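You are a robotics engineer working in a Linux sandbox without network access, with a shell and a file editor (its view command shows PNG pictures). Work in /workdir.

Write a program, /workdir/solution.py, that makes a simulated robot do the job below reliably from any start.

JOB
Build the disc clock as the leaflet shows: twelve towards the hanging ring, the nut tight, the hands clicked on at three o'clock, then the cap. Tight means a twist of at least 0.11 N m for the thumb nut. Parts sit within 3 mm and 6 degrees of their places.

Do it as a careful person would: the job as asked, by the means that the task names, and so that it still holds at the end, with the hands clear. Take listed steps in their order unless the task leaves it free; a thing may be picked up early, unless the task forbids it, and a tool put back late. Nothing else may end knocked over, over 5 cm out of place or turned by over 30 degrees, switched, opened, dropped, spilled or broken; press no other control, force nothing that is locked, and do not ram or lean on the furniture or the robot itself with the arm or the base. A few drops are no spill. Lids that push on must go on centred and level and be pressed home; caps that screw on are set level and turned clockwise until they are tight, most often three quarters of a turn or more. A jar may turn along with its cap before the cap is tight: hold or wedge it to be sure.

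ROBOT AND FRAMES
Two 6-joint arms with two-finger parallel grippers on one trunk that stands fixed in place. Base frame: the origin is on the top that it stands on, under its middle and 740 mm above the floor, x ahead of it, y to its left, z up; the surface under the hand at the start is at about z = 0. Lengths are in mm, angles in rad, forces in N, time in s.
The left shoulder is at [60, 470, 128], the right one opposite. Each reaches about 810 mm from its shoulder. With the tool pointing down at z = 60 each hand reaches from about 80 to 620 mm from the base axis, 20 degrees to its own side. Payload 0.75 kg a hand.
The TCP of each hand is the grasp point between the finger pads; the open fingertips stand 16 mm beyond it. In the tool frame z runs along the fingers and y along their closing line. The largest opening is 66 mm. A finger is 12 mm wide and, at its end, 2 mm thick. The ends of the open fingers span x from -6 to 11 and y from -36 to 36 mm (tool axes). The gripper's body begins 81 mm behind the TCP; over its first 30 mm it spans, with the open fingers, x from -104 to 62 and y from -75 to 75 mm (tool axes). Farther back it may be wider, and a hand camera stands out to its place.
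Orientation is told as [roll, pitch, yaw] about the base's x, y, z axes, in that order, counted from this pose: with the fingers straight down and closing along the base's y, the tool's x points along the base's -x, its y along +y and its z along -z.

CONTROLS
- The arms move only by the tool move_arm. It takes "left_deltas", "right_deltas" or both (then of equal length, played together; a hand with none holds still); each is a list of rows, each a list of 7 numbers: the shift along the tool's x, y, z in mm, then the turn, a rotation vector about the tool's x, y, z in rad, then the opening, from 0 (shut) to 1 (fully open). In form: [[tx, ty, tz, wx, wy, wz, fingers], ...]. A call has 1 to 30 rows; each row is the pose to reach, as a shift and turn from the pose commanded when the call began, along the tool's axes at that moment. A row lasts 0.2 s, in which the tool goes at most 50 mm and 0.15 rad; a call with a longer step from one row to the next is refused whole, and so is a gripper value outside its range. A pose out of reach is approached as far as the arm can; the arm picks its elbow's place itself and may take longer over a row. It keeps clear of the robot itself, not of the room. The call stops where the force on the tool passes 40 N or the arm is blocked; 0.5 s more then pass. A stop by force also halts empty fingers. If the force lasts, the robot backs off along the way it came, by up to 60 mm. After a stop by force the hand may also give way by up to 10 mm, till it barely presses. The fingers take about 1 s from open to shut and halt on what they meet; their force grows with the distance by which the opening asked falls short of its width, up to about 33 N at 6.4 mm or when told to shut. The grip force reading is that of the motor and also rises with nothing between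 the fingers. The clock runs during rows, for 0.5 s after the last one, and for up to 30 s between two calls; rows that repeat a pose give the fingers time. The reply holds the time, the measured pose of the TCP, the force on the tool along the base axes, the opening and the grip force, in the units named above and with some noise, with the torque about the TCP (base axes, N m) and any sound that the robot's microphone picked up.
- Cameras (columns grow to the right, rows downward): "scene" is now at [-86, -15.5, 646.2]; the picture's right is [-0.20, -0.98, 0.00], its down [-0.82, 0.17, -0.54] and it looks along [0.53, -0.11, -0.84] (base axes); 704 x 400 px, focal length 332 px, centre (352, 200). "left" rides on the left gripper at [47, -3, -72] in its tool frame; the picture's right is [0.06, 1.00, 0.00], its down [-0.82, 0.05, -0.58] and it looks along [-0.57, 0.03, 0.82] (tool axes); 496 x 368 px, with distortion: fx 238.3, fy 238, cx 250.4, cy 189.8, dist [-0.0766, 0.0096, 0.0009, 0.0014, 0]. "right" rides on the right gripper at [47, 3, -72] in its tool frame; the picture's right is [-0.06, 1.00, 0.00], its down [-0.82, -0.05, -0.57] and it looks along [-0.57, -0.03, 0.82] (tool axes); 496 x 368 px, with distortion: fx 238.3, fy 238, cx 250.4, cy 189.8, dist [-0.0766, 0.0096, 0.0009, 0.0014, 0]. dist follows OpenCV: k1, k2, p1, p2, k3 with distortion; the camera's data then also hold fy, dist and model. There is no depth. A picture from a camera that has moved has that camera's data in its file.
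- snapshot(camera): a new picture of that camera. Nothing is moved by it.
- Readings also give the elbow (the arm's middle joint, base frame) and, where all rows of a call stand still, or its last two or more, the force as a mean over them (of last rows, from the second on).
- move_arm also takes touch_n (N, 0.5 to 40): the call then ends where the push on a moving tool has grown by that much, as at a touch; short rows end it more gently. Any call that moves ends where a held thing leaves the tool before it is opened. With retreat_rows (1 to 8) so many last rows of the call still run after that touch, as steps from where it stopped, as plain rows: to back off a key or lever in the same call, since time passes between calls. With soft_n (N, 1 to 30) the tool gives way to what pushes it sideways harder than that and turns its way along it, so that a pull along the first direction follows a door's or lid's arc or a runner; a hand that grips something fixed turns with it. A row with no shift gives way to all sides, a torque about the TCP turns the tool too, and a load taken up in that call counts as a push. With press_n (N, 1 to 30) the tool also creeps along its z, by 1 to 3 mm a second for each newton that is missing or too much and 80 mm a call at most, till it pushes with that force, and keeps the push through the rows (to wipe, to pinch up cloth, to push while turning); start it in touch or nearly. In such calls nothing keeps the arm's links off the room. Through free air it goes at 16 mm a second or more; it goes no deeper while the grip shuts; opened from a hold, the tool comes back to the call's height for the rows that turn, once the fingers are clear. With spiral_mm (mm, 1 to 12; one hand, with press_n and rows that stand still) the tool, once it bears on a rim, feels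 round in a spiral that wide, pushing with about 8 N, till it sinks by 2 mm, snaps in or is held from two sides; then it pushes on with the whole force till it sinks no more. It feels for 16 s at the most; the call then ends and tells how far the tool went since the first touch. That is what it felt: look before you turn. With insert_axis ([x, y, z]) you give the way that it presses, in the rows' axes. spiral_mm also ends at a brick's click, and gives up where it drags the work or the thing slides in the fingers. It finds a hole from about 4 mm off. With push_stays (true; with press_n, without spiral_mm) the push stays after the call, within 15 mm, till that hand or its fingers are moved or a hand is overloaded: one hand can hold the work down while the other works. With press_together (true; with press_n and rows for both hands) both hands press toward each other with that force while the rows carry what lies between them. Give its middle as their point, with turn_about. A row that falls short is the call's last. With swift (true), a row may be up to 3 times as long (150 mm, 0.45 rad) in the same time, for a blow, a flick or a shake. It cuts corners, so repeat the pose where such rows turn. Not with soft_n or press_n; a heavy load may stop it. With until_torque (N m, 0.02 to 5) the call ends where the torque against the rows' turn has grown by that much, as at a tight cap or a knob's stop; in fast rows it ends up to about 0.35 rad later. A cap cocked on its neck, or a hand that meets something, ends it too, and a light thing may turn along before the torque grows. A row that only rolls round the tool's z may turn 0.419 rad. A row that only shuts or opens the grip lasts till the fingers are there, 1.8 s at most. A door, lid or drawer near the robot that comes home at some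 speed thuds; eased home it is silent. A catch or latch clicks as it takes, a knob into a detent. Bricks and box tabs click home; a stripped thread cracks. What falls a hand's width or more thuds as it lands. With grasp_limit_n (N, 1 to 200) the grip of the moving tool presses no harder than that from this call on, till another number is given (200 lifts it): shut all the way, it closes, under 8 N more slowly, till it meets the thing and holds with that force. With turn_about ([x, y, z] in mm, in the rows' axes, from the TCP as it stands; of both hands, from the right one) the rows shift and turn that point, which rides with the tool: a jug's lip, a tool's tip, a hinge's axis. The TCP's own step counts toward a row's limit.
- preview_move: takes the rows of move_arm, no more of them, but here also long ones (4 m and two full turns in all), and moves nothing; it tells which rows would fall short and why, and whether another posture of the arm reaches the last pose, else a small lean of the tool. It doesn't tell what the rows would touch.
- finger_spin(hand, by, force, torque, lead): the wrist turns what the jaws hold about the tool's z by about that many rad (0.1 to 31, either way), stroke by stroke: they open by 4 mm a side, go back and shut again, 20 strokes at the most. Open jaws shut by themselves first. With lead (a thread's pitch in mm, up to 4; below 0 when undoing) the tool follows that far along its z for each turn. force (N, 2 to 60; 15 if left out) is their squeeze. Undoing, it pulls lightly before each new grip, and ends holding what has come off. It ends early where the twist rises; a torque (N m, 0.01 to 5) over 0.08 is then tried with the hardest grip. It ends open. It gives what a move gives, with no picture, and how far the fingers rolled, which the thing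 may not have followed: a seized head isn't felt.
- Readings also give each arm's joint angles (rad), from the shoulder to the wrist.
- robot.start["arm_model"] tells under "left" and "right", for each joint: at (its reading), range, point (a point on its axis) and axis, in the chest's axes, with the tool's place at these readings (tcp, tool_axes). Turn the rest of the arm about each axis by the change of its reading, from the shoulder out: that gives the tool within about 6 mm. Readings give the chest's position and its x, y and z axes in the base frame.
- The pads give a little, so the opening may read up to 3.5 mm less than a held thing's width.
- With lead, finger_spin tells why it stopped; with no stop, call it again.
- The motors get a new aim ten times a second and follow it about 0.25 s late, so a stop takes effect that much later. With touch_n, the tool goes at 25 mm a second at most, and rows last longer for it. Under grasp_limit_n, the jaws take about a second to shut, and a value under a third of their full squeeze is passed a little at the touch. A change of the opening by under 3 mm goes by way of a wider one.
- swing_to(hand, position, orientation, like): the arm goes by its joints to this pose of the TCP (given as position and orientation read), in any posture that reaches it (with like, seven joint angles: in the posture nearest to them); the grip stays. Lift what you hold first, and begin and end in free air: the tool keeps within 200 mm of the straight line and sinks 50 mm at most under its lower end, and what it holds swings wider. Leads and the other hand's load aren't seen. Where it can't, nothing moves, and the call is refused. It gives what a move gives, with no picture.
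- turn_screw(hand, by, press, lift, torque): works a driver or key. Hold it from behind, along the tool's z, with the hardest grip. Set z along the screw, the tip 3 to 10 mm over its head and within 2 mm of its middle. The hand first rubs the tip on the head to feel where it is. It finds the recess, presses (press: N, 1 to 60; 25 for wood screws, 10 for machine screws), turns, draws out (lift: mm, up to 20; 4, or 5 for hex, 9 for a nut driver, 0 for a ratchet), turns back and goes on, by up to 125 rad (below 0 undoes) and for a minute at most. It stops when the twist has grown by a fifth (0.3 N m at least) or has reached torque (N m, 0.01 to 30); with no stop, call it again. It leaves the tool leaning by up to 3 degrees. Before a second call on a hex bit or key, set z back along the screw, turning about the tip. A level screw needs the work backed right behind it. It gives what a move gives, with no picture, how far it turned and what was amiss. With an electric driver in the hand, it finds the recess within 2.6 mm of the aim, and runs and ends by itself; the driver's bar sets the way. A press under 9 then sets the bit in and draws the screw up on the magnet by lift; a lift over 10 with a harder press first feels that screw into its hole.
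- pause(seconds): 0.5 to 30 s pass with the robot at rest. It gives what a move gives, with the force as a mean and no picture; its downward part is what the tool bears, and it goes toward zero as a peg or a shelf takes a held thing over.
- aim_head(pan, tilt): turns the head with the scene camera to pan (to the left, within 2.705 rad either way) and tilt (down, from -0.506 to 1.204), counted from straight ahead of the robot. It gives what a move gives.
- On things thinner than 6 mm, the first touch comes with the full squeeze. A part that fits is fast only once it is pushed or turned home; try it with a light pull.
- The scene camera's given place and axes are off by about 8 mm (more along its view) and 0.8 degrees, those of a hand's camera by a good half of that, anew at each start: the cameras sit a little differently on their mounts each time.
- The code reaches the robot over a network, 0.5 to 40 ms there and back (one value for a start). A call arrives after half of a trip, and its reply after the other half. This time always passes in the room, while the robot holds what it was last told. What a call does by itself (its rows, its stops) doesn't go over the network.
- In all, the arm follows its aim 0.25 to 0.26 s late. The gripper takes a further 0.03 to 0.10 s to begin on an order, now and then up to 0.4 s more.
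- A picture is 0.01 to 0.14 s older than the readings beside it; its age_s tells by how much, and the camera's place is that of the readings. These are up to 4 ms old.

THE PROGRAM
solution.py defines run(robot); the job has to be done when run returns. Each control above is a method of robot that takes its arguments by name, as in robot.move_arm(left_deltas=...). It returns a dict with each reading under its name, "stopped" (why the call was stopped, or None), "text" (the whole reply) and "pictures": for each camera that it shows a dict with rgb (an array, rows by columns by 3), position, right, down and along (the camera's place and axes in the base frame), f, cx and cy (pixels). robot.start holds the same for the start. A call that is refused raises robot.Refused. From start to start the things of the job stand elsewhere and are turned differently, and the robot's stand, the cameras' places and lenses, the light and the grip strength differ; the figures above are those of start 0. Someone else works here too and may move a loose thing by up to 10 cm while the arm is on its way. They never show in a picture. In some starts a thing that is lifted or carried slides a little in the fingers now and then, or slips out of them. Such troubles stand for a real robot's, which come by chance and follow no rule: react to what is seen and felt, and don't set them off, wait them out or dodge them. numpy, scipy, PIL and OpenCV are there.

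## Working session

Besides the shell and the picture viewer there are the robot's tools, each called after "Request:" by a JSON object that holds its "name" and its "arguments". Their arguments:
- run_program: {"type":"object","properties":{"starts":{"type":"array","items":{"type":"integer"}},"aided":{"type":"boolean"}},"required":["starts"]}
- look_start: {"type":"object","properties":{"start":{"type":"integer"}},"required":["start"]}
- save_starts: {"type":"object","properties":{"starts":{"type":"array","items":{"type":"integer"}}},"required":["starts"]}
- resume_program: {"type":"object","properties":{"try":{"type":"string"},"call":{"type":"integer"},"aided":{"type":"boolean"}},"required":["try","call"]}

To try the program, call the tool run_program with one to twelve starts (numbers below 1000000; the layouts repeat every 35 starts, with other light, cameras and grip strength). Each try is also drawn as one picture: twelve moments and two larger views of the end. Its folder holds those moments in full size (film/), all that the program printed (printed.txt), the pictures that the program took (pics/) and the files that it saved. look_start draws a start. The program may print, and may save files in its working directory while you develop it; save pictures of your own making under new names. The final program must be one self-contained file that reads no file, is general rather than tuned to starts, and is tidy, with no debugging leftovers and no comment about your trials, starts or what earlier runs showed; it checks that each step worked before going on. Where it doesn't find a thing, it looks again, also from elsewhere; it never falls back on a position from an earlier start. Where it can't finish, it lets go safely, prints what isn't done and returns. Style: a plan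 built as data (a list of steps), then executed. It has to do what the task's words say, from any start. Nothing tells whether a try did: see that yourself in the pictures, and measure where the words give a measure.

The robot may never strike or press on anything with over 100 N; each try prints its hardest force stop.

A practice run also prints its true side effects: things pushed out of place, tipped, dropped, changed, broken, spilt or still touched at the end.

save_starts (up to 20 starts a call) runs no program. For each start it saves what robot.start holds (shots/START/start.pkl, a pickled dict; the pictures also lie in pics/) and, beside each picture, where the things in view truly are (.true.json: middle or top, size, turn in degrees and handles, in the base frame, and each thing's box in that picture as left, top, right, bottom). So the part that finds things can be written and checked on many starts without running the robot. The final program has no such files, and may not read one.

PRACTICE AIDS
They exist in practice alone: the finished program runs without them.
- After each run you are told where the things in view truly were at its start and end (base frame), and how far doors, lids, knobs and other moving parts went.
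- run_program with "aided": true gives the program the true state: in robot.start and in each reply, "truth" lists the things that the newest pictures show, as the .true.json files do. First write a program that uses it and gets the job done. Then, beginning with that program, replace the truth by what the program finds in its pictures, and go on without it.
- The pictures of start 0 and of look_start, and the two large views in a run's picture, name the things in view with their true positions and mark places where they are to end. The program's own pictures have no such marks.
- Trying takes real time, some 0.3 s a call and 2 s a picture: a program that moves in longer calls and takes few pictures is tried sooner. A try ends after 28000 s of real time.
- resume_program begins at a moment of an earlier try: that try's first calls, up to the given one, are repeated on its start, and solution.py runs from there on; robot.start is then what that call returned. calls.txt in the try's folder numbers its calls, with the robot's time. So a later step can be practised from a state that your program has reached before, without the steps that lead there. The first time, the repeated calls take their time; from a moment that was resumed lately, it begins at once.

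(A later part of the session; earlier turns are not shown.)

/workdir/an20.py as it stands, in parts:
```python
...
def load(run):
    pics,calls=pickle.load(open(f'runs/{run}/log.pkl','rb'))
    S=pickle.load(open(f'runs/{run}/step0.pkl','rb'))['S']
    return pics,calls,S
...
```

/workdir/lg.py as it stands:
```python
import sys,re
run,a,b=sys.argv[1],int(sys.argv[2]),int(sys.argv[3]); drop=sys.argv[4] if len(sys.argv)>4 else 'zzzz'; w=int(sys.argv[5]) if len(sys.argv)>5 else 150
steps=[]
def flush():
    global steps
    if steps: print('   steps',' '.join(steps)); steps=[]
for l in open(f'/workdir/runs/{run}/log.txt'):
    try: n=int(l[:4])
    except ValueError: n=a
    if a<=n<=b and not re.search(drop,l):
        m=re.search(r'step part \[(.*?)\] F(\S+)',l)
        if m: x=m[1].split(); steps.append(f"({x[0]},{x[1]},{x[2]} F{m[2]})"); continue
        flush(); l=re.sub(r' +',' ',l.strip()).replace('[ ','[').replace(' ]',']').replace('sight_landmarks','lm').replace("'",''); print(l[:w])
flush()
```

Request:
{"name": "run_program", "arguments": {"starts": [40,42,46,51,59,62,64,65,67,68,35,37], "aided": true}}

```text
start 40: the program ran to its end; ended at 1029 s after 488 calls; force stops 0; side effects: none; picture: runs/040_start40/film.png
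truly, at the start (base frame, mm): clock plaque middle [205.0, 35.0, 10.0], turned 104.0 degrees; rubber spacer middle [318.0, -207.0, 9.0], turned -130.0 degrees; painted dial middle [198.0, 274.0, 35.0], turned -44.0 degrees; brass washer middle [273.0, -260.0, 18.0], turned -90.0 degrees; clock movement middle [405.0, -303.0, 31.0], turned 79.0 degrees; thumb nut middle [200.0, -275.0, 14.0], turned -48.0 degrees; hour hand middle [138.0, -194.0, 21.0], turned -90.0 degrees; minute hand middle [147.0, -125.0, 21.0], turned -90.0 degrees; centre cap middle [276.0, -161.0, 15.0], turned 104.0 degrees; clock leaflet middle [435.0, 105.0, 133.0], turned -90.0 degrees; clock parts board middle [198.0, -185.0, 12.0], turned -90.0 degrees; dial rest middle [198.0, 274.0, 18.0], turned -69.0 degrees
truly, at the end (base frame, mm): clock plaque middle [175.0, 27.0, 10.0], turned 75.0 degrees; rubber spacer middle [184.0, 24.0, 34.0], turned -113.0 degrees; painted dial middle [183.0, 24.0, 42.0], turned 74.0 degrees; clock movement middle [184.0, 24.0, 43.0], turned 165.0 degrees; thumb nut middle [184.0, 24.0, 44.0], turned 12.0 degrees; hour hand middle [188.0, 38.0, 55.0], turned 76.0 degrees; minute hand middle [161.0, 31.0, 64.0], turned 74.0 degrees; centre cap middle [184.0, 24.0, 75.0], turned 179.0 degrees; dial rest middle [198.0, 274.0, 18.0], turned -69.0 degrees; clock parts board middle [198.0, -185.0, 12.0], turned -90.0 degrees; clock leaflet middle [435.0, 105.0, 133.0], turned -90.0 degrees; brush box middle [270.0, -723.0, 10.0], turned 1.0 degrees
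OK 0@0 1@4 2@12 3@12 4@22 5@22 6@57 7@133 8@181 9@183 10@232 11@272 12@379 13@381 14@421 15@456 16@487 end@488 [] snaps 4 pops 0
['72:the spacer does not sit straight in the fingers'] real 1902 cpu 77

start 42: the program did not end by itself; ended at 359 s after 192 calls; force stops 0; side effects: none; picture: runs/040_start42/film.png
truly, at the start (base frame, mm): clock plaque middle [158.0, 43.0, 10.0], turned -172.0 degrees; rubber spacer middle [299.0, 0.0, 5.0], turned 26.0 degrees; painted dial middle [149.0, 252.0, 35.0], turned -69.0 degrees; brass washer middle [278.0, -262.0, 18.0], turned -91.0 degrees; clock movement middle [76.0, -279.0, 36.0], turned -19.0 degrees; thumb nut middle [194.0, -260.0, 14.0], turned -55.0 degrees; hour hand middle [144.0, -195.0, 21.0], turned -91.0 degrees; minute hand middle [153.0, -126.0, 21.0], turned -91.0 degrees; centre cap middle [236.0, -225.0, 15.0], turned 154.0 degrees; clock leaflet middle [439.0, 21.0, 133.0], turned -91.0 degrees; clock parts board middle [204.0, -186.0, 12.0], turned -91.0 degrees; dial rest middle [149.0, 252.0, 18.0], turned -94.0 degrees
truly, at the end (base frame, mm): clock plaque middle [155.0, 43.0, 10.0], turned -172.0 degrees; rubber spacer middle [153.0, 52.0, 34.0], turned -75.0 degrees; painted dial middle [156.0, 182.0, 22.0], turned -66.0 degrees; brass washer middle [278.0, -262.0, 18.0], turned -91.0 degrees; clock movement middle [154.0, 52.0, 43.0], turned 8.0 degrees; thumb nut middle [194.0, -260.0, 14.0], turned -55.0 degrees; hour hand middle [144.0, -195.0, 21.0], turned -91.0 degrees; minute hand middle [153.0, -126.0, 21.0], turned -91.0 degrees; centre cap middle [236.0, -225.0, 15.0], turned 154.0 degrees; dial rest middle [149.0, 252.0, 18.0], turned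 -94.0 degrees; clock parts board middle [204.0, -186.0, 12.0], turned -91.0 degrees; clock leaflet middle [439.0, 21.0, 133.0], turned -91.0 degrees

start 46: the simulator could not run this start; take another

start 51: the program ran to its end; ended at 965 s after 459 calls; force stops 0; side effects: none; picture: runs/040_start51/film.png
truly, at the start (base frame, mm): clock plaque middle [182.0, 39.0, 10.0], turned 178.0 degrees; rubber spacer middle [258.0, -169.0, 14.0], turned -147.0 degrees; painted dial middle [139.0, 251.0, 35.0], turned -56.0 degrees; brass washer middle [273.0, -260.0, 18.0], turned -90.0 degrees; clock movement middle [110.0, -307.0, 37.0], turned -54.0 degrees; thumb nut middle [182.0, -278.0, 14.0], turned 41.0 degrees; hour hand middle [138.0, -194.0, 21.0], turned -90.0 degrees; minute hand middle [147.0, -125.0, 21.0], turned -90.0 degrees; clock leaflet middle [439.0, 120.0, 133.0], turned -87.0 degrees; clock parts board middle [198.0, -185.0, 12.0], turned -90.0 degrees; dial rest middle [139.0, 251.0, 18.0], turned -81.0 degrees
truly, at the end (base frame, mm): clock plaque middle [160.0, 5.0, 10.0], turned 161.0 degrees; rubber spacer middle [162.0, 13.0, 34.0], turned -150.0 degrees; painted dial middle [163.0, 13.0, 42.0], turned 160.0 degrees; clock movement middle [162.0, 14.0, 43.0], turned -19.0 degrees; minute hand middle [155.0, -9.0, 64.0], turned 161.0 degrees; centre cap middle [162.0, 14.0, 75.0], turned -73.0 degrees; clock parts board middle [198.0, -187.0, 12.0], turned -90.0 degrees; dial rest middle [138.0, 251.0, 18.0], turned -81.0 degrees; clock leaflet middle [439.0, 120.0, 133.0], turned -87.0 degrees; brush box middle [270.0, -723.0, 10.0], turned 1.0 degrees
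OK 0@0 1@4 2@12 3@12 4@23 5@23 6@55 7@100 8@142 9@144 10@198 11@248 12@355 13@357 14@395 15@427 16@458 end@459 [] snaps 4 pops 0
[] real 1870 cpu 73

start 59: the simulator could not run this start; take another

start 62: the program ran to its end; ended at 217 s after 118 calls; force stops 0; side effects: none; picture: runs/040_start62/film.png
truly, at the start (base frame, mm): clock plaque middle [169.0, 19.0, 10.0], turned -98.0 degrees; rubber spacer middle [298.0, -253.0, 5.0], turned 97.0 degrees; painted dial middle [139.0, 205.0, 35.0], turned -69.0 degrees; brass washer middle [218.0, -314.0, 18.0], turned -93.0 degrees; clock movement middle [199.0, -140.0, 40.0], turned 80.0 degrees; thumb nut middle [168.0, -338.0, 14.0], turned -81.0 degrees; hour hand middle [86.0, -242.0, 21.0], turned -93.0 degrees; minute hand middle [98.0, -173.0, 21.0], turned -93.0 degrees; centre cap middle [145.0, -276.0, 15.0], turned 85.0 degrees; clock leaflet middle [383.0, 25.0, 133.0], turned -92.0 degrees; clock parts board middle [147.0, -235.0, 12.0], turned -93.0 degrees; dial rest middle [139.0, 205.0, 18.0], turned -94.0 degrees
truly, at the end (base frame, mm): clock plaque middle [169.0, 18.0, 10.0], turned -98.0 degrees; rubber spacer middle [160.0, 20.0, 34.0], turned -106.0 degrees; painted dial middle [139.0, 205.0, 35.0], turned -69.0 degrees; brass washer middle [218.0, -314.0, 18.0], turned -93.0 degrees; clock movement middle [160.0, 20.0, 43.0], turned 82.0 degrees; thumb nut middle [168.0, -338.0, 14.0], turned -81.0 degrees; hour hand middle [86.0, -242.0, 21.0], turned -93.0 degrees; minute hand middle [98.0, -173.0, 21.0], turned -93.0 degrees; dial rest middle [139.0, 205.0, 18.0], turned -94.0 degrees; clock parts board middle [147.0, -235.0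, 12.0], turned -93.0 degrees; clock leaflet middle [383.0, 25.0, 133.0], turned -92.0 degrees
FAIL Trouble('the left arm was stopped (stopped in row 7 (left hand): the arm was blocked (upper arm on something outside); the commanded pose is now the measured one)') 0@0 1@4 2@12 3@12 4@23 5@23 6@57 7@107 118
['109:the left arm was stopped (stopped in row 7 (left hand): the arm was blocked (upper arm on something outside); the commanded pose is now the measured one)', '112:the left arm was stopped (stopped in row 7 (left hand): the arm was blocked (upper arm on something outside); the commanded pose is now the measured one)', '115:the left arm was stopped (stopped in row 7 (left hand): the arm was blocked (upper arm on something outside); the commanded pose is now the measured one)', '118:the left arm was stopped (stopped in row 7 (left hand): the arm was blocked (upper arm on something outside); the commanded pose is now the measured one)'] real 232 cpu 10

start 64: the simulator could not run this start; take another

start 65: the program ran to its end; ended at 940 s after 486 calls; force stops 0; side effects: none; picture: runs/040_start65/film.png
truly, at the start (base frame, mm): clock plaque middle [196.0, 47.0, 10.0], turned -4.0 degrees; rubber spacer middle [336.0, -276.0, 5.0], turned 177.0 degrees; painted dial middle [136.0, 237.0, 35.0], turned -45.0 degrees; brass washer middle [273.0, -260.0, 18.0], turned -90.0 degrees; clock movement middle [75.0, -227.0, 37.0], turned 156.0 degrees; thumb nut middle [186.0, -255.0, 14.0], turned 118.0 degrees; hour hand middle [138.0, -194.0, 21.0], turned -90.0 degrees; minute hand middle [147.0, -125.0, 21.0], turned -90.0 degrees; centre cap middle [243.0, -185.0, 15.0], turned -92.0 degrees; clock leaflet middle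 [423.0, 128.0, 133.0], turned -92.0 degrees; clock parts board middle [198.0, -185.0, 12.0], turned -90.0 degrees; dial rest middle [136.0, 237.0, 18.0], turned -70.0 degrees
truly, at the end (base frame, mm): clock plaque middle [183.0, 27.0, 10.0], turned -4.0 degrees; rubber spacer middle [182.0, 18.0, 34.0], turned -149.0 degrees; painted dial middle [182.0, 18.0, 42.0], turned -4.0 degrees; clock movement middle [182.0, 18.0, 43.0], turned 176.0 degrees; thumb nut middle [182.0, 18.0, 44.0], turned 177.0 degrees; hour hand middle [196.0, 17.0, 55.0], turned -3.0 degrees; minute hand middle [183.0, 41.0, 64.0], turned -4.0 degrees; centre cap middle [182.0, 18.0, 75.0], turned -50.0 degrees; clock parts board middle [198.0, -185.0, 12.0], turned -90.0 degrees; dial rest middle [136.0, 237.0, 18.0], turned -70.0 degrees; clock leaflet middle [423.0, 128.0, 133.0], turned -92.0 degrees; brush box middle [270.0, -723.0, 10.0], turned 1.0 degrees
OK 0@0 1@4 2@11 3@11 4@22 5@22 6@54 7@106 8@146 9@153 10@203 11@254 12@349 13@351 14@405 15@443 16@485 end@486 [] snaps 5 pops 1
['58:the spacer is no longer where it was seen', '389:the hour hand is not in its place'] real 1836 cpu 87

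start 67: the program ran to its end; ended at 980 s after 500 calls; force stops 0; side effects: none; picture: runs/040_start67/film.png
truly, at the start (base frame, mm): clock plaque middle [180.0, 21.0, 10.0], turned -88.0 degrees; rubber spacer middle [70.0, -130.0, 5.0], turned -97.0 degrees; painted dial middle [199.0, 282.0, 35.0], turned -91.0 degrees; brass washer middle [273.0, -260.0, 18.0], turned -90.0 degrees; clock movement middle [290.0, -138.0, 40.0], turned -177.0 degrees; thumb nut middle [228.0, -286.0, 14.0], turned -76.0 degrees; hour hand middle [138.0, -194.0, 21.0], turned -90.0 degrees; minute hand middle [147.0, -125.0, 21.0], turned -90.0 degrees; centre cap middle [202.0, -237.0, 15.0], turned 129.0 degrees; clock leaflet middle [444.0, 53.0, 133.0], turned -92.0 degrees; dial rest middle [199.0, 282.0, 18.0], turned -116.0 degrees; clock parts board middle [198.0, -185.0, 12.0], turned -90.0 degrees
truly, at the end (base frame, mm): clock plaque middle [163.0, 1.0, 10.0], turned -96.0 degrees; rubber spacer middle [154.0, 2.0, 34.0], turned 164.0 degrees; painted dial middle [155.0, 2.0, 42.0], turned -97.0 degrees; brass washer middle [155.0, 2.0, 39.0], turned -27.0 degrees; clock movement middle [155.0, 2.0, 43.0], turned 174.0 degrees; thumb nut middle [155.0, 2.0, 44.0], turned 127.0 degrees; hour hand middle [153.0, -12.0, 55.0], turned -96.0 degrees; minute hand middle [178.0, -1.0, 64.0], turned -97.0 degrees; centre cap middle [155.0, 2.0, 75.0], turned 136.0 degrees; dial rest middle [197.0, 282.0, 18.0], turned -116.0 degrees; clock parts board middle [198.0, -186.0, 12.0], turned -90.0 degrees; clock leaflet middle [444.0, 53.0, 133.0], turned -92.0 degrees; brush box middle [270.0, -723.0, 10.0], turned 1.0 degrees
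OK 0@0 1@4 2@12 3@12 4@23 5@23 6@56 7@102 8@146 9@161 10@211 11@255 12@345 13@347 14@383 15@456 16@499 end@500 [] snaps 6 pops 2
[] real 1895 cpu 90

start 68: the program ran to its end; ended at 1087 s after 524 calls; force stops 0; side effects: none; picture: runs/040_start68/film.png
truly, at the start (base frame, mm): clock plaque middle [212.0, 63.0, 10.0], turned -91.0 degrees; rubber spacer middle [172.0, -356.0, 5.0], turned 86.0 degrees; painted dial middle [189.0, 274.0, 35.0], turned -56.0 degrees; brass washer middle [285.0, -232.0, 18.0], turned -85.0 degrees; clock movement middle [295.0, -86.0, 40.0], turned -179.0 degrees; thumb nut middle [188.0, -209.0, 14.0], turned -171.0 degrees; hour hand middle [145.0, -178.0, 21.0], turned -85.0 degrees; minute hand middle [148.0, -108.0, 21.0], turned -85.0 degrees; centre cap middle [178.0, -168.0, 15.0], turned 120.0 degrees; clock leaflet middle [444.0, 35.0, 133.0], turned -88.0 degrees; clock parts board middle [204.0, -164.0, 12.0], turned -85.0 degrees; dial rest middle [189.0, 274.0, 18.0], turned -81.0 degrees
truly, at the end (base frame, mm): clock plaque middle [197.0, 29.0, 10.0], turned -105.0 degrees; rubber spacer middle [188.0, 31.0, 34.0], turned 116.0 degrees; painted dial middle [188.0, 31.0, 42.0], turned -105.0 degrees; brass washer middle [188.0, 31.0, 39.0], turned -26.0 degrees; clock movement middle [188.0, 31.0, 43.0], turned 165.0 degrees; thumb nut middle [188.0, 31.0, 44.0], turned -4.0 degrees; hour hand middle [184.0, 17.0, 55.0], turned -105.0 degrees; minute hand middle [211.0, 25.0, 64.0], turned -106.0 degrees; centre cap middle [188.0, 31.0, 75.0], turned -122.0 degrees; dial rest middle [189.0, 273.0, 18.0], turned -81.0 degrees; clock parts board middle [204.0, -169.0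, 12.0], turned -86.0 degrees; clock leaflet middle [444.0, 35.0, 133.0], turned -88.0 degrees; brush box middle [270.0, -723.0, 10.0], turned 1.0 degrees
OK 0@0 1@4 2@12 3@12 4@23 5@23 6@57 7@119 8@160 9@162 10@212 11@255 12@352 13@354 14@393 15@432 16@523 end@524 [] snaps 5 pops 1
["60:the right arm was stopped (row 15 (row 15: the arm would meet the robot's body; short by 10.0 mm and 0.0 rad))", "66:the right arm was stopped (row 15 (row 15: the arm would meet the robot's body; short by 10.0 mm and 0.0 rad))", "72:the right arm was stopped (row 15 (row 15: the arm would meet the robot's body; short by 11.0 mm and 0.0 rad))", '391:the hour hand is not in its place', '468:the cap does not go on'] real 1944 cpu 86

start 35: the program ran to its end; ended at 260 s after 139 calls; force stops 0; side effects: none; picture: runs/040_start35/film.png
truly, at the start (base frame, mm): clock plaque middle [211.0, -20.0, 10.0], turned -5.0 degrees; rubber spacer middle [219.0, -431.0, 5.0], turned -90.0 degrees; painted dial middle [150.0, 224.0, 35.0], turned -39.0 degrees; brass washer middle [273.0, -310.0, 18.0], turned -90.0 degrees; clock movement middle [364.0, -285.0, 31.0], turned -158.0 degrees; thumb nut middle [163.0, -303.0, 14.0], turned 6.0 degrees; hour hand middle [138.0, -244.0, 21.0], turned -90.0 degrees; minute hand middle [147.0, -175.0, 21.0], turned -90.0 degrees; centre cap middle [277.0, -234.0, 15.0], turned -91.0 degrees; clock leaflet middle [431.0, -10.0, 133.0], turned -91.0 degrees; dial rest middle [150.0, 224.0, 18.0], turned -64.0 degrees; clock parts board middle [198.0, -235.0, 12.0], turned -90.0 degrees
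truly, at the end (base frame, mm): clock plaque middle [206.0, -20.0, 10.0], turned -6.0 degrees; rubber spacer middle [205.0, -28.0, 34.0], turned 1.0 degrees; painted dial middle [150.0, 224.0, 35.0], turned -39.0 degrees; brass washer middle [273.0, -310.0, 18.0], turned -90.0 degrees; clock movement middle [205.0, -28.0, 43.0], turned -6.0 degrees; thumb nut middle [163.0, -303.0, 14.0], turned 6.0 degrees; hour hand middle [138.0, -244.0, 21.0], turned -90.0 degrees; minute hand middle [147.0, -175.0, 21.0], turned -90.0 degrees; centre cap middle [277.0, -234.0, 15.0], turned -91.0 degrees; dial rest middle [150.0, 224.0, 18.0], turned -64.0 degrees; clock parts board middle [198.0, -235.0, 12.0], turned -90.0 degrees; clock leaflet middle [431.0, -10.0, 133.0], turned -91.0 degrees
FAIL Trouble('the left arm was stopped (stopped in row 9 (left hand): the arm was blocked (upper arm on something outside); the commanded pose is now the measured one)') 0@0 1@4 2@12 3@12 4@23 5@23 6@77 7@128 139
['37:the movement does not sit straight in the fingers', '130:the left arm was stopped (stopped in row 8 (left hand): the arm was blocked (upper arm on something outside); the commanded pose is now the measured one)', '133:the left arm was stopped (stopped in row 9 (left hand): the arm was blocked (upper arm on something outside); the commanded pose is now the measured one)', '136:the left arm was stopped (stopped in row 9 (left hand): the arm was blocked (upper arm on something outside); the commanded pose is now the measured one)', '139:the left arm was stopped (stopped in row 9 (left hand): the arm was blocked (upper arm on something outside); the commanded pose is now the measured one)'] real 281 cpu 11

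start 37: the program ran to its end; ended at 252 s after 124 calls; force stops 0; side effects: none; picture: runs/040_start37/film.png
truly, at the start (base frame, mm): clock plaque middle [156.0, 12.0, 10.0], turned -88.0 degrees; rubber spacer middle [61.0, -116.0, 5.0], turned 11.0 degrees; painted dial middle [166.0, 192.0, 35.0], turned -84.0 degrees; brass washer middle [215.0, -315.0, 18.0], turned -91.0 degrees; clock movement middle [221.0, -143.0, 40.0], turned 33.0 degrees; thumb nut middle [125.0, -270.0, 14.0], turned 130.0 degrees; hour hand middle [81.0, -248.0, 21.0], turned -91.0 degrees; minute hand middle [90.0, -179.0, 21.0], turned -91.0 degrees; centre cap middle [127.0, -229.0, 15.0], turned -25.0 degrees; clock parts board middle [141.0, -239.0, 12.0], turned -91.0 degrees; clock leaflet middle [389.0, -34.0, 133.0], turned -89.0 degrees; dial rest middle [166.0, 192.0, 18.0], turned -109.0 degrees
truly, at the end (base frame, mm): clock plaque middle [153.0, 8.0, 10.0], turned -89.0 degrees; rubber spacer middle [61.0, -116.0, 5.0], turned 11.0 degrees; painted dial middle [166.0, 192.0, 35.0], turned -84.0 degrees; clock movement middle [144.0, 7.0, 43.0], turned 1.0 degrees; hour hand middle [81.0, -248.0, 21.0], turned -91.0 degrees; minute hand middle [90.0, -179.0, 21.0], turned -91.0 degrees; clock parts board middle [141.0, -239.0, 12.0], turned -91.0 degrees; dial rest middle [166.0, 192.0, 18.0], turned -109.0 degrees; clock leaflet middle [389.0, -34.0, 133.0], turned -89.0 degrees
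FAIL Trouble('the fingers did not get hold of the spacer') 0@0 1@4 2@12 3@12 4@23 5@23 6@67 124
['78:the fingers did not get hold of the spacer', '94:the fingers did not get hold of the spacer', '109:the fingers did not get hold of the spacer', '124:the fingers did not get hold of the spacer'] real 243 cpu 8
```

```bash
cd /workdir
ls runs | tail -14; ls runs/040_start42 runs/040_start46 2>&1 | head -40; tail -5 runs/040_start42/calls.txt | cut -c1-200; cat runs/040_start42/printed.txt | tail; python3 lg.py 040_start42 100 200 'fit #' 160 | tail -70
```

```text
038_start68
039_start6
040_start35
040_start37
040_start40
040_start42
040_start46
040_start51
040_start59
040_start62
040_start64
040_start65
040_start67
040_start68
runs/040_start42:
calls.txt
film
film.png
log.txt
pics
printed.txt
solution.py
step0.pkl
step1.pkl
step2.pkl
step3.pkl
step4.pkl
step5.pkl
step6.pkl
step7.pkl

runs/040_start46:
log.txt
pics
printed.txt
solution.py
step0.pkl
step1.pkl
step10.pkl
step11.pkl
step2.pkl
step3.pkl
step4.pkl
step5.pkl
step6.pkl
step7.pkl
step8.pkl
step9.pkl
188 346.6 s move_arm
189 346.6 s snapshot
190 352.9 s move_arm
191 352.9 s snapshot
192 358.6 s move_arm
158 search #158 0.56[252. 215.]
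158 locate dial None <[156. 182. -4.] y24 t16>
158 locate dial None <[156. 182. -4.] y24 t16>
160 lm #160 scene {board: 164, plaque: 112} pl [155.6 50. 0.] y-82.6 t0.0 <[153.7 51.9 0.] y-82 t0>
160 search #160 0.59[150. 215.] 0.56[178. 152.] 0.54[245. 218.]
161 travel left [144.7 230.1 138.] J5 -0.01 err [0.6 -0.5 1.9] clr 63 w65.9
162 lm #162 left {board: 119, plaque: 78} pl [155.5 50. 0.] y-82.6 t0.0 <[153.7 51.9 0.] y-82 t0>
162 search #162 0.63[152. 202.]
162 locate dial None <[156. 182. -4.] y24 t16>
162 locate dial None <[156. 182. -4.] y24 t16>
163 travel left [171.9 167.5 138.] J5 -0.02 err [1. -0. -1.8] clr 127 w65.9
164 lm #164 left {board: 73, plaque: 71} pl [155.6 50. 0.] y-82.6 t0.0 <[153.7 51.9 0.] y-82 t0>
164 search #164 0.56[162. 168.]
164 locate dial None <[156. 182. -4.] y24 t16>
164 locate dial None <[156. 182. -4.] y24 t16>
165 travel left [237.2 203.5 138.] J5 2.03 err [-1.8 -0.8 0.9] clr 115 w65.9
166 lm #166 left {} pl [155.6 50. 0.] y-82.6 t0.0 <[153.7 51.9 0.] y-82 t0>
166 search #166 0.55[250. 218.]
166 locate dial None <[156. 182. -4.] y24 t16>
166 locate dial None <[156. 182. -4.] y24 t16>
168 lm #168 scene {board: 158, plaque: 116} pl [155.6 50. 0.] y-82.6 t0.0 <[153.7 51.9 0.] y-82 t0>
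168 search #168 0.60[150. 212.] 0.57[178. 150.] 0.52[235. 230.]
169 travel left [138.5 201.4 138.] J5 2.04 err [0.5 -1.6 1.9] clr 84 w65.9
170 lm #170 left {plaque: 23} pl [155.6 50. 0.] y-82.6 t0.0 <[153.7 51.9 0.] y-82 t0>
170 search #170 0.60[152. 220.]
170 locate dial None <[156. 182. -4.] y24 t16>
170 locate dial None <[156. 182. -4.] y24 t16>
171 travel left [166.1 138.7 138.] J5 2.02 err [0.2 0. -4.1] clr 126 w65.9
172 lm #172 left {plaque: 61} pl [155.5 50. 0.] y-82.6 t0.0 <[153.7 51.9 0.] y-82 t0>
172 search #172 0.57[158. 165.]
172 locate dial None <[156. 182. -4.] y24 t16>
172 locate dial None <[156. 182. -4.] y24 t16>
173 travel left [225.6 242.9 138.] J5 -0.01 err [-1.3 0.5 -0.4] clr 104 w65.9
174 lm #174 left {board: 29, plaque: 48} pl [155.6 50. 0.] y-82.6 t0.0 <[153.7 51.9 0.] y-82 t0>
174 search #174 0.54[230. 248.]
174 locate dial None <[156. 182. -4.] y24 t16>
174 locate dial None <[156. 182. -4.] y24 t16>
174 TROUBLE the dial is not to be found
175 travel left [152.3 64.6 114.] J5 -0.01 err [-1.1 -0.1 -0.8] clr 59 w65.9
176 lm #176 left {board: 119, plaque: 93} pl [155.5 50. 0.] y-82.6 t0.0 <[153.7 51.9 0.] y-82 t0>
176 inspect dial None <[156. 182. -4.] y24 t16> <[153.7 51.9 0.] y-82 t0>
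177 travel left [280. 380. 220.] J5 0.36 err [-1. 1.5 1.2] clr 113 w65.9
179 lm #179 scene {board: 167, plaque: 108} pl [155.5 50. 0.] y-82.6 t0.0 <[153.7 51.9 0.] y-82 t0>
179 search #179 0.85[150. 180.] 0.55[180. 240.] 0.55[248. 200.]
180 travel left [145.3 195.3 138.] J5 -0.01 err [-0.5 -2.5 -2.8] clr 96 w65.9
181 lm #181 left {board: 120, plaque: 80} pl [155.5 50. 0.] y-82.6 t0.0 <[153.7 51.9 0.] y-82 t0>
181 search #181 0.73[152. 190.]
181 locate dial None <[156. 182. -4.] y24 t16>
181 locate dial None <[156. 182. -4.] y24 t16>
182 travel left [172.6 254.2 138.] J5 -0.03 err [1.8 -0.6 2.3] clr 65 w65.9
183 lm #183 left {board: 61, plaque: 53} pl [155.5 50.1 0.] y-82.6 t0.0 <[153.7 51.9 0.] y-82 t0>
183 search #183 0.57[165. 240.]
183 locate dial None <[156. 182. -4.] y24 t16>
183 locate dial None <[156. 182. -4.] y24 t16>
184 travel left [238.4 213.1 138.] J5 -0.02 err [-2.9 -1.8 -0.7] clr 107 w65.9
185 lm #185 left {board: 37} pl [155.5 50.1 0.] y-82.6 t0.0 <[153.7 51.9 0.] y-82 t0>
185 search #185 0.54[248. 230.]
185 locate dial None <[156. 182. -4.] y24 t16>
185 locate dial None <[156. 182. -4.] y24 t16>
186 travel left [151. 69.6 140.] J5 -0.01 err [-1.2 -0.6 0.1] clr 60 w65.9
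187 lm #187 left {board: 120, plaque: 117} pl [155.5 50. 0.] y-82.6 t0.0 <[153.7 51.9 0.] y-82 t0>
187 search #187 0.29[173. 25.] 0.21[168. 105.] 0.20[88. 30.]
188 travel left [148.8 218.9 150.] J5 -0.02 err [-0.3 0.1 1.] clr 70 w65.9
189 lm #189 left {board: 118, plaque: 75} pl [155.5 50. 0.] y-82.6 t0.0 <[153.7 51.9 0.] y-82 t0>
189 search #189 0.73[155. 188.] 0.55[215. 155.] 0.55[248. 220.]
190 travel left [143.3 176.6 138.] J5 2.02 err [2.1 -0.2 -2.3] clr 110 w65.9
191 lm #191 left {plaque: 29} pl [155.5 50. 0.] y-82.6 t0.0 <[153.7 51.9 0.] y-82 t0>
191 search #191 0.83[152. 185.]
191 locate dial None <[156. 182. -4.] y24 t16>
191 locate dial None <[156. 182. -4.] y24 t16>
```

```bash
cd /workdir && python3 lg.py 040_start62 100 112 'fit #' 200; python3 lg.py 040_start35 128 133 'fit #' 200; python3 - <<'E'
import pickle,numpy as np,devrun
for r,n in (('040_start62',109),('040_start35',130)):
    P,C=pickle.load(open(f'/workdir/runs/{r}/log.pkl','rb'))
    for c in C:
        if c[0] in(n,n+3): print(r,c[0],{k:v for k,v in c[3].items() if k.startswith('left') or k=='stopped'})
E
```

```text
   steps (-0.7,0.9,35.1 F1.2) (-0.4,1.1,34.5 F1.9) (-0.5,1.1,31.7 F1.3) (-0.5,1.2,29.7 F1.5)
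104 grip 41.7 tip [-0.6 2.7 30.1] F1.1 T-0.03 w41.5
105 go err [0.5 -0.2 -1.1] tip [-0.2 2.4 47.] F-1.8 T0.01 w41.5
106 travel right [159.6 3.9 114.] J5 -0.07 err [0.3 0.3 -1.1] clr 54 w65.7
107 lm #107 right {plaque: 102} pl [163. 18.2 0.] y-8.1 t0.0 <[160.1 19.3 0.] y-8 t0>
107 inspect spacer [-0.1 1.3 -1.8] y-0.0 t1.5 <[160. 20. 29.] y-106 t0> <[160.1 19.3 0.] y-8 t0>
107 ===== 7 lay the dial on, twelve towards the ring
108 travel right [280. -330. 220.] J5 0.49 err [-2.9 -1.3 0.1] clr 90 w65.7
108 search #4 0.92[140. 205.]
109 !! stopped in row 7 (left hand): the arm was blocked (upper arm on something outside); the commanded pose is now the measured one
109 TROUBLE the left arm was stopped (stopped in row 7 (left hand): the arm was blocked (upper arm on something outside); the commanded pose is now the measured one)
110 travel left [280. 380. 220.] J5 0.40 err [0.6 -1.1 -2.4] clr 94 w66.0
111 lm #111 scene {board: 164, plaque: 113} pl [162.3 19. 0.] y-8.1 t0.0 <[160.1 19.3 0.] y-8 t0>
111 search #111 0.92[140. 205.] 0.55[165. 268.] 0.54[230. 242.]
112 !! stopped in row 7 (left hand): the arm was blocked (upper arm on something outside); the commanded pose is now the measured one
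112 TROUBLE the left arm was stopped (stopped in row 7 (left hand): the arm was blocked (upper arm on something outside); the commanded pose is now the measured one)
File "/workdir/devrun.py", line 123, in main
if t: raise t
^^^^^^^
File "/workdir/lib.py", line 1832, in perform
action(builder, *arguments)
~~~~~~^^^^^^^^^^^^^^^^^^^^^
File "/workdir/lib.py", line 1578, in mount
self.pick_up(arm, part, *((place, picture) if place is not None else self.find(arm, part)))
~~~~~~~~~^^^^^^^^^^^
File "/workdir/lib.py", line 1341, in find
picture = self.view(arm, spot, max(100, self.room.ground(spot) + 90, 60 + 1.3 * part.radius),
roll=2.0 * looks(spot), back=part.radius // 30 * 8)
File "/workdir/lib.py", line 1234, in view
self.approach(arm, spot, height, roll, back)
~~~~~~~~~~~~~^^^^^^^^^^^^^^^^^^^^^^^^^^^^^^^
File "/workdir/lib.py", line 1230, in approach
self.travel(arm, min((arm.frame_at(spot * [1, 1, 0] + height * UP, each) @ frame((back + more, 0, 0))
~~~~~~~~~~~^^^^^^^^^^^^^^^^^^^^^^^^^^^^^^^^^^^^^^^^^^^^^^^^^^^^^^^^^^^^^^^^^^^^^^^^^^^^^^^^^^^^^^^^^^
for each in np.arange(-2.5, 2.6, 0.25) for more in (0, 25, -25, -50)), key=cost))
^^^^^^^^^^^^^^^^^^^^^^^^^^^^^^^^^^^^^^^^^^^^^^^^^^^^^^^^^^^^^^^^^^^^^^^^^^^^^^^^^
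File "/workdir/devrun.py", line 35, in g
try: r=f(self,*a,**k)
~^^^^^^^^^^^^^
File "/workdir/lib.py", line 1214, in travel
arm.follow(best[1], hold=3)
~~~~~~~~~~^^^^^^^^^^^^^^^^^
File "/workdir/lib.py", line 840, in follow
raise Trouble(f"the {self.side} arm was stopped ({stopped})")
lib.Trouble: the left arm was stopped (stopped in row 7 (left hand): the arm was blocked (upper arm on something outside); the commanded pose is now the measured one)

128 lm #128 right {plaque: 94} pl [201.5 -24.8 0.] y84.4 t0.0 <[205.1 -29. 0.] y84 t0>
128 inspect spacer [0.8 0. -1.1] y0.0 t0.9 <[205. -28. 29.] y1 t0> <[205.1 -29. 0.] y84 t0>
128 ===== 7 lay the dial on, twelve towards the ring
129 travel right [280. -330. 220.] J5 0.62 err [-2.4 -0.3 -0.3] clr 69 w65.8
129 search #4 0.90[148. 228.]
130 !! stopped in row 8 (left hand): the arm was blocked (upper arm on something outside); the commanded pose is now the measured one
130 TROUBLE the left arm was stopped (stopped in row 8 (left hand): the arm was blocked (upper arm on something outside); the commanded pose is now the measured one)
131 travel left [280. 380. 220.] J5 0.41 err [0.5 -0.7 -1.4] clr 113 w66.0
132 lm #132 scene {board: 167, plaque: 140} pl [201.4 -24.3 0.] y84.3 t0.0 <[205.1 -29. 0.] y84 t0>
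132 search #132 0.91[148. 228.] 0.59[215. 235.] 0.56[138. 295.]
133 !! stopped in row 9 (left hand): the arm was blocked (upper arm on something outside); the commanded pose is now the measured one
133 TROUBLE the left arm was stopped (stopped in row 9 (left hand): the arm was blocked (upper arm on something outside); the commanded pose is now the measured one)
File "/workdir/devrun.py", line 123, in main
if t: raise t
^^^^^^^
File "/workdir/lib.py", line 1832, in perform
action(builder, *arguments)
~~~~~~^^^^^^^^^^^^^^^^^^^^^
File "/workdir/lib.py", line 1578, in mount
self.pick_up(arm, part, *((place, picture) if place is not None else self.find(arm, part)))
~~~~~~~~~^^^^^^^^^^^
File "/workdir/lib.py", line 1341, in find
picture = self.view(arm, spot, max(100, self.room.ground(spot) + 90, 60 + 1.3 * part.radius),
roll=2.0 * looks(spot), back=part.radius // 30 * 8)
File "/workdir/lib.py", line 1234, in view
self.approach(arm, spot, height, roll, back)
~~~~~~~~~~~~~^^^^^^^^^^^^^^^^^^^^^^^^^^^^^^^
File "/workdir/lib.py", line 1230, in approach
self.travel(arm, min((arm.frame_at(spot * [1, 1, 0] + height * UP, each) @ frame((back + more, 0, 0))
~~~~~~~~~~~^^^^^^^^^^^^^^^^^^^^^^^^^^^^^^^^^^^^^^^^^^^^^^^^^^^^^^^^^^^^^^^^^^^^^^^^^^^^^^^^^^^^^^^^^^
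for each in np.arange(-2.5, 2.6, 0.25) for more in (0, 25, -25, -50)), key=cost))
^^^^^^^^^^^^^^^^^^^^^^^^^^^^^^^^^^^^^^^^^^^^^^^^^^^^^^^^^^^^^^^^^^^^^^^^^^^^^^^^^
File "/workdir/devrun.py", line 35, in g
try: r=f(self,*a,**k)
~^^^^^^^^^^^^^
File "/workdir/lib.py", line 1214, in travel
arm.follow(best[1], hold=3)
~~~~~~~~~~^^^^^^^^^^^^^^^^^
File "/workdir/lib.py", line 840, in follow
raise Trouble(f"the {self.side} arm was stopped ({stopped})")
lib.Trouble: the left arm was stopped (stopped in row 9 (left hand): the arm was blocked (upper arm on something outside); the commanded pose is now the measured one)

040_start62 109 {'stopped': 'stopped in row 7 (left hand): the arm was blocked (upper arm on something outside); the commanded pose is now the measured one', 'left_position': [231.9, 336.3, 195.2], 'left_orientation': [-0.042, 0.033, -0.328], 'left_ft_force': [0.0, -0.1, -0.9], 'left_ft_torque': [0.02, -0.06, 0.0], 'left_gripper_width': 66.0, 'left_grasp_force': 0.1, 'left_joint angles': [0.616, -0.45, 0.0, 2.121, 0.049, 1.492, 0.283], 'left_elbow': [-3.0, 514.2, 423.9], "left joints allow a turn about the tool's z of": [3.316, -2.618]}
040_start62 112 {'stopped': 'stopped in row 7 (left hand): the arm was blocked (upper arm on something outside); the commanded pose is now the measured one', 'left_position': [229.7, 331.9, 192.1], 'left_orientation': [-0.019, 0.04, -0.363], 'left_ft_force': [0.0, 0.7, -1.1], 'left_ft_torque': [-0.01, -0.05, -0.03], 'left_gripper_width': 66.0, 'left_grasp_force': 0.1, 'left_joint angles': [0.654, -0.436, 0.0, 2.119, 0.031, 1.492, 0.288], 'left_elbow': [2.0, 515.0, 424.9], "left joints allow a turn about the tool's z of": [3.316, -2.618]}
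040_start35 130 {'stopped': 'stopped in row 8 (left hand): the arm was blocked (upper arm on something outside); the commanded pose is now the measured one', 'left_position': [231.2, 326.3, 193.3], 'left_orientation': [-0.025, -0.024, -0.435], 'left_ft_force': [-0.6, 0.5, -0.9], 'left_ft_torque': [-0.06, -0.05, 0.01], 'left_gripper_width': 66.0, 'left_grasp_force': 0.1, 'left_joint angles': [0.682, -0.463, 0.0, 2.135, 0.019, 1.442, 0.244], 'left_elbow': [-3.1, 521.2, 423.1], "left joints allow a turn about the tool's z of": [3.316, -2.793]}
040_start35 133 {'stopped': 'stopped in row 9 (left hand): the arm was blocked (upper arm on something outside); the commanded pose is now the measured one', 'left_position': [229.2, 316.7, 196.0], 'left_orientation': [-0.021, -0.029, -0.473], 'left_ft_force': [0.0, 0.6, -1.1], 'left_ft_torque': [-0.07, -0.05, -0.03], 'left_gripper_width': 66.0, 'left_grasp_force': 0.1, 'left_joint angles': [0.723, -0.45, 0.0, 2.115, 0.014, 1.443, 0.248], 'left_elbow': [2.0, 520.9, 424.0], "left joints allow a turn about the tool's z of": [3.316, -2.793]}
```

```bash
cd /workdir && python3 lg.py 040_start42 95 150 'fit #|lm #|sight_land' 160 | head -60; for s in 46 59 64; do echo == $s; tail -2 runs/040_start$s/log.txt | cut -c1-150; grep TROUBLE runs/040_start$s/log.txt; cat runs/040_start$s/printed.txt; done
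```

```text
   steps (-0.4,0.3,37.3 F0.9) (-0.3,0.7,35.5 F1.0) (-0.2,0.4,32.4 F1.2) (-0.3,0.9,30.3 F1.2) (-0.3,0.3,28.1 F2.6)
100 grip 39.9 tip [1.6 3.8 29.3] F3.3 T0.01 w39.6
101 go err [-0. 0.7 -1.] tip [1.6 4.5 46.2] F-2.0 T-0.03 w39.6
102 travel right [156.2 35.5 114.] J5 -0.02 err [-0.7 1.3 -1.] clr 56 w65.9
103 inspect spacer [-1.2 0.2 -1.4] y0.0 t1.7 <[153. 52. 29.] y-75 t0> <[153.7 51.9 0.] y-82 t0>
103 ===== 7 lay the dial on, twelve towards the ring
104 travel right [280. -330. 220.] J5 0.55 err [-1.7 -0.3 1.] clr 113 w65.9
104 search #4 0.92[155. 250.]
105 travel left [148.7 264.7 138.] J5 -0.01 err [0.4 -1. -1.7] clr 45 w65.9
106 search #106 0.92[155. 250.]
106 locate dial [154.1 250.4 29.5] y20.7 t0.1 <[149. 252. 30.] y21 t0> probe 0.96
106 pick_up > dial
107 travel left [139.3 298.3 71.7] J5 1.49 err [1.3 -0.6 0.2] clr 42 w25.9
108 locate dial [153.2 251.6 29.9] y20.7 t0.5 <[149. 252. 30.] y21 t0> probe 0.20
112 land [-0.6 1.2 0.1] tip [137.7 300.7 48.1] F0.1 T0.03 w25.9
115 push 0 tip [137.4 300.1 32.6] F-0.9 T-0.05 w25.9
115 come_down err [-0.8 0.6 -0.5] tip [137.4 300.1 32.6] F-0.9 T-0.05 w25.9
116 grip 0 tip [137.4 299.9 32.8] F-0.2 T0.01 w10.0
117 go err [-0.3 0.1 1.2] part [-3.2 201.4 46.3] F-2.1 T-0.02 w10.0
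118 check_hold > was [2.3 -50. 18.4] y179.9 t0.9 truth-in-tool [6.2 -48.2 19.7] <[149. 252. 45.] y21 t1>
118 check_hold [2.1 -50.5 18.3] y179.8 t1.0 w10.0
118 put_on > dial
119 !! stopped in row 11 (left hand): the held thing left the tool; the commanded pose is now the measured one
119 TROUBLE the left arm was stopped (stopped in row 11 (left hand): the held thing left the tool; the commanded pose is now the measured one)
119 lay_down > dial
120 travel left [153.2 251.6 114.] J5 1.24 err [-0.5 4.3 -2.8] clr 62 w0.0
121 TROUBLE the dial slipped out of the fingers
122 travel left [141.5 51.7 114.] J5 1.27 err [2.9 2.3 -0.1] clr 67 w65.9
123 inspect dial None <[156. 182. -4.] y24 t16> <[153.7 51.9 0.] y-82 t0>
124 travel left [280. 380. 220.] J5 0.37 err [-2.4 1.4 1.] clr 111 w65.9
125 search #125 0.85[152. 180.] 0.54[185. 240.] 0.54[248. 198.]
126 travel left [147.6 195.2 138.] J5 -0.01 err [0. -1.5 -1.7] clr 96 w65.9
127 search #127 0.73[155. 182.]
127 locate dial None <[156. 182. -4.] y24 t16>
127 locate dial None <[156. 182. -4.] y24 t16>
128 travel left [177.4 254.1 138.] J5 -0.02 err [0.2 -1.3 2.6] clr 68 w65.9
129 search #129 0.57[165. 240.]
129 locate dial None <[156. 182. -4.] y24 t16>
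129 locate dial None <[156. 182. -4.] y24 t16>
130 travel left [238.4 210.7 138.] J5 -0.02 err [0.9 -0.1 -2.6] clr 103 w65.9
131 search #131 0.54[252. 222.]
131 locate dial None <[156. 182. -4.] y24 t16>
131 locate dial None <[156. 182. -4.] y24 t16>
132 travel left [151.5 69.8 140.] J5 -0.01 err [-2.9 1.6 -1.5] clr 59 w65.9
133 search #133 0.28[173. 25.] 0.21[168. 105.] 0.19[88. 33.]
134 travel left [149.2 219.1 150.] J5 -0.03 err [1.6 1.6 2.1] clr 70 w65.9
135 search #135 0.73[155. 188.] 0.54[248. 220.] 0.54[215. 155.]
136 travel left [143.3 176.6 138.] J5 2.03 err [-0.2 -1.9 -2.5] clr 110 w65.9
137 search #137 0.84[152. 185.]
137 locate dial None <[156. 182. -4.] y24 t16>
137 locate dial None <[156. 182. -4.] y24 t16>
138 travel left [237.9 232.8 138.] J5 -0.01 err [-1.2 0.4 4.4] clr 106 w65.9
139 search #139 0.54[240. 240.]
139 locate dial None <[156. 182. -4.] y24 t16>
139 locate dial None <[156. 182. -4.] y24 t16>
140 travel left [207.9 169.4 138.] J5 -0.01 err [-2. 0.2 -3.5] clr 141 w65.9
141 search #141 0.56[192. 150.]
141 locate dial None <[156. 182. -4.] y24 t16>
141 locate dial None <[156. 182. -4.] y24 t16>
142 travel left [260.2 312.6 150.] J5 -0.01 err [-3.6 2. 2.6] clr 77 w65.9
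== 46
 248 sight_landmarks #248 right {'plaque': 52}  pl [225.2  44.5   0. ] y-80.0 t0.0 <[220.3  45.8   0. ] y-79 t0>
 249 go err [-0.2 -0.3 -0.2] tip [-0.7 -0.7 44.8] F-0.2 T0.03 w34.6
== 59
 253 roll 4.75 tip [-0.6 -2.6 46.6] F5.3 T0.05 w22.6 J5 2.339 lag 0.62
 254 push 0  tip [-0.7 -2.9 47.1] F-0.8 T0.02 w22.6
== 64
 268 inspect nut [-0.7  1.   8.4] y0.0 t0.9 <[203.  52.  46.] y157 t0> <[203.   51.6   0. ] y-4 t0>
 268 ===== 11 screw the nut tight
  57  TROUBLE the spacer is no longer where it was seen
  74   TROUBLE the spacer does not sit straight in the fingers
```

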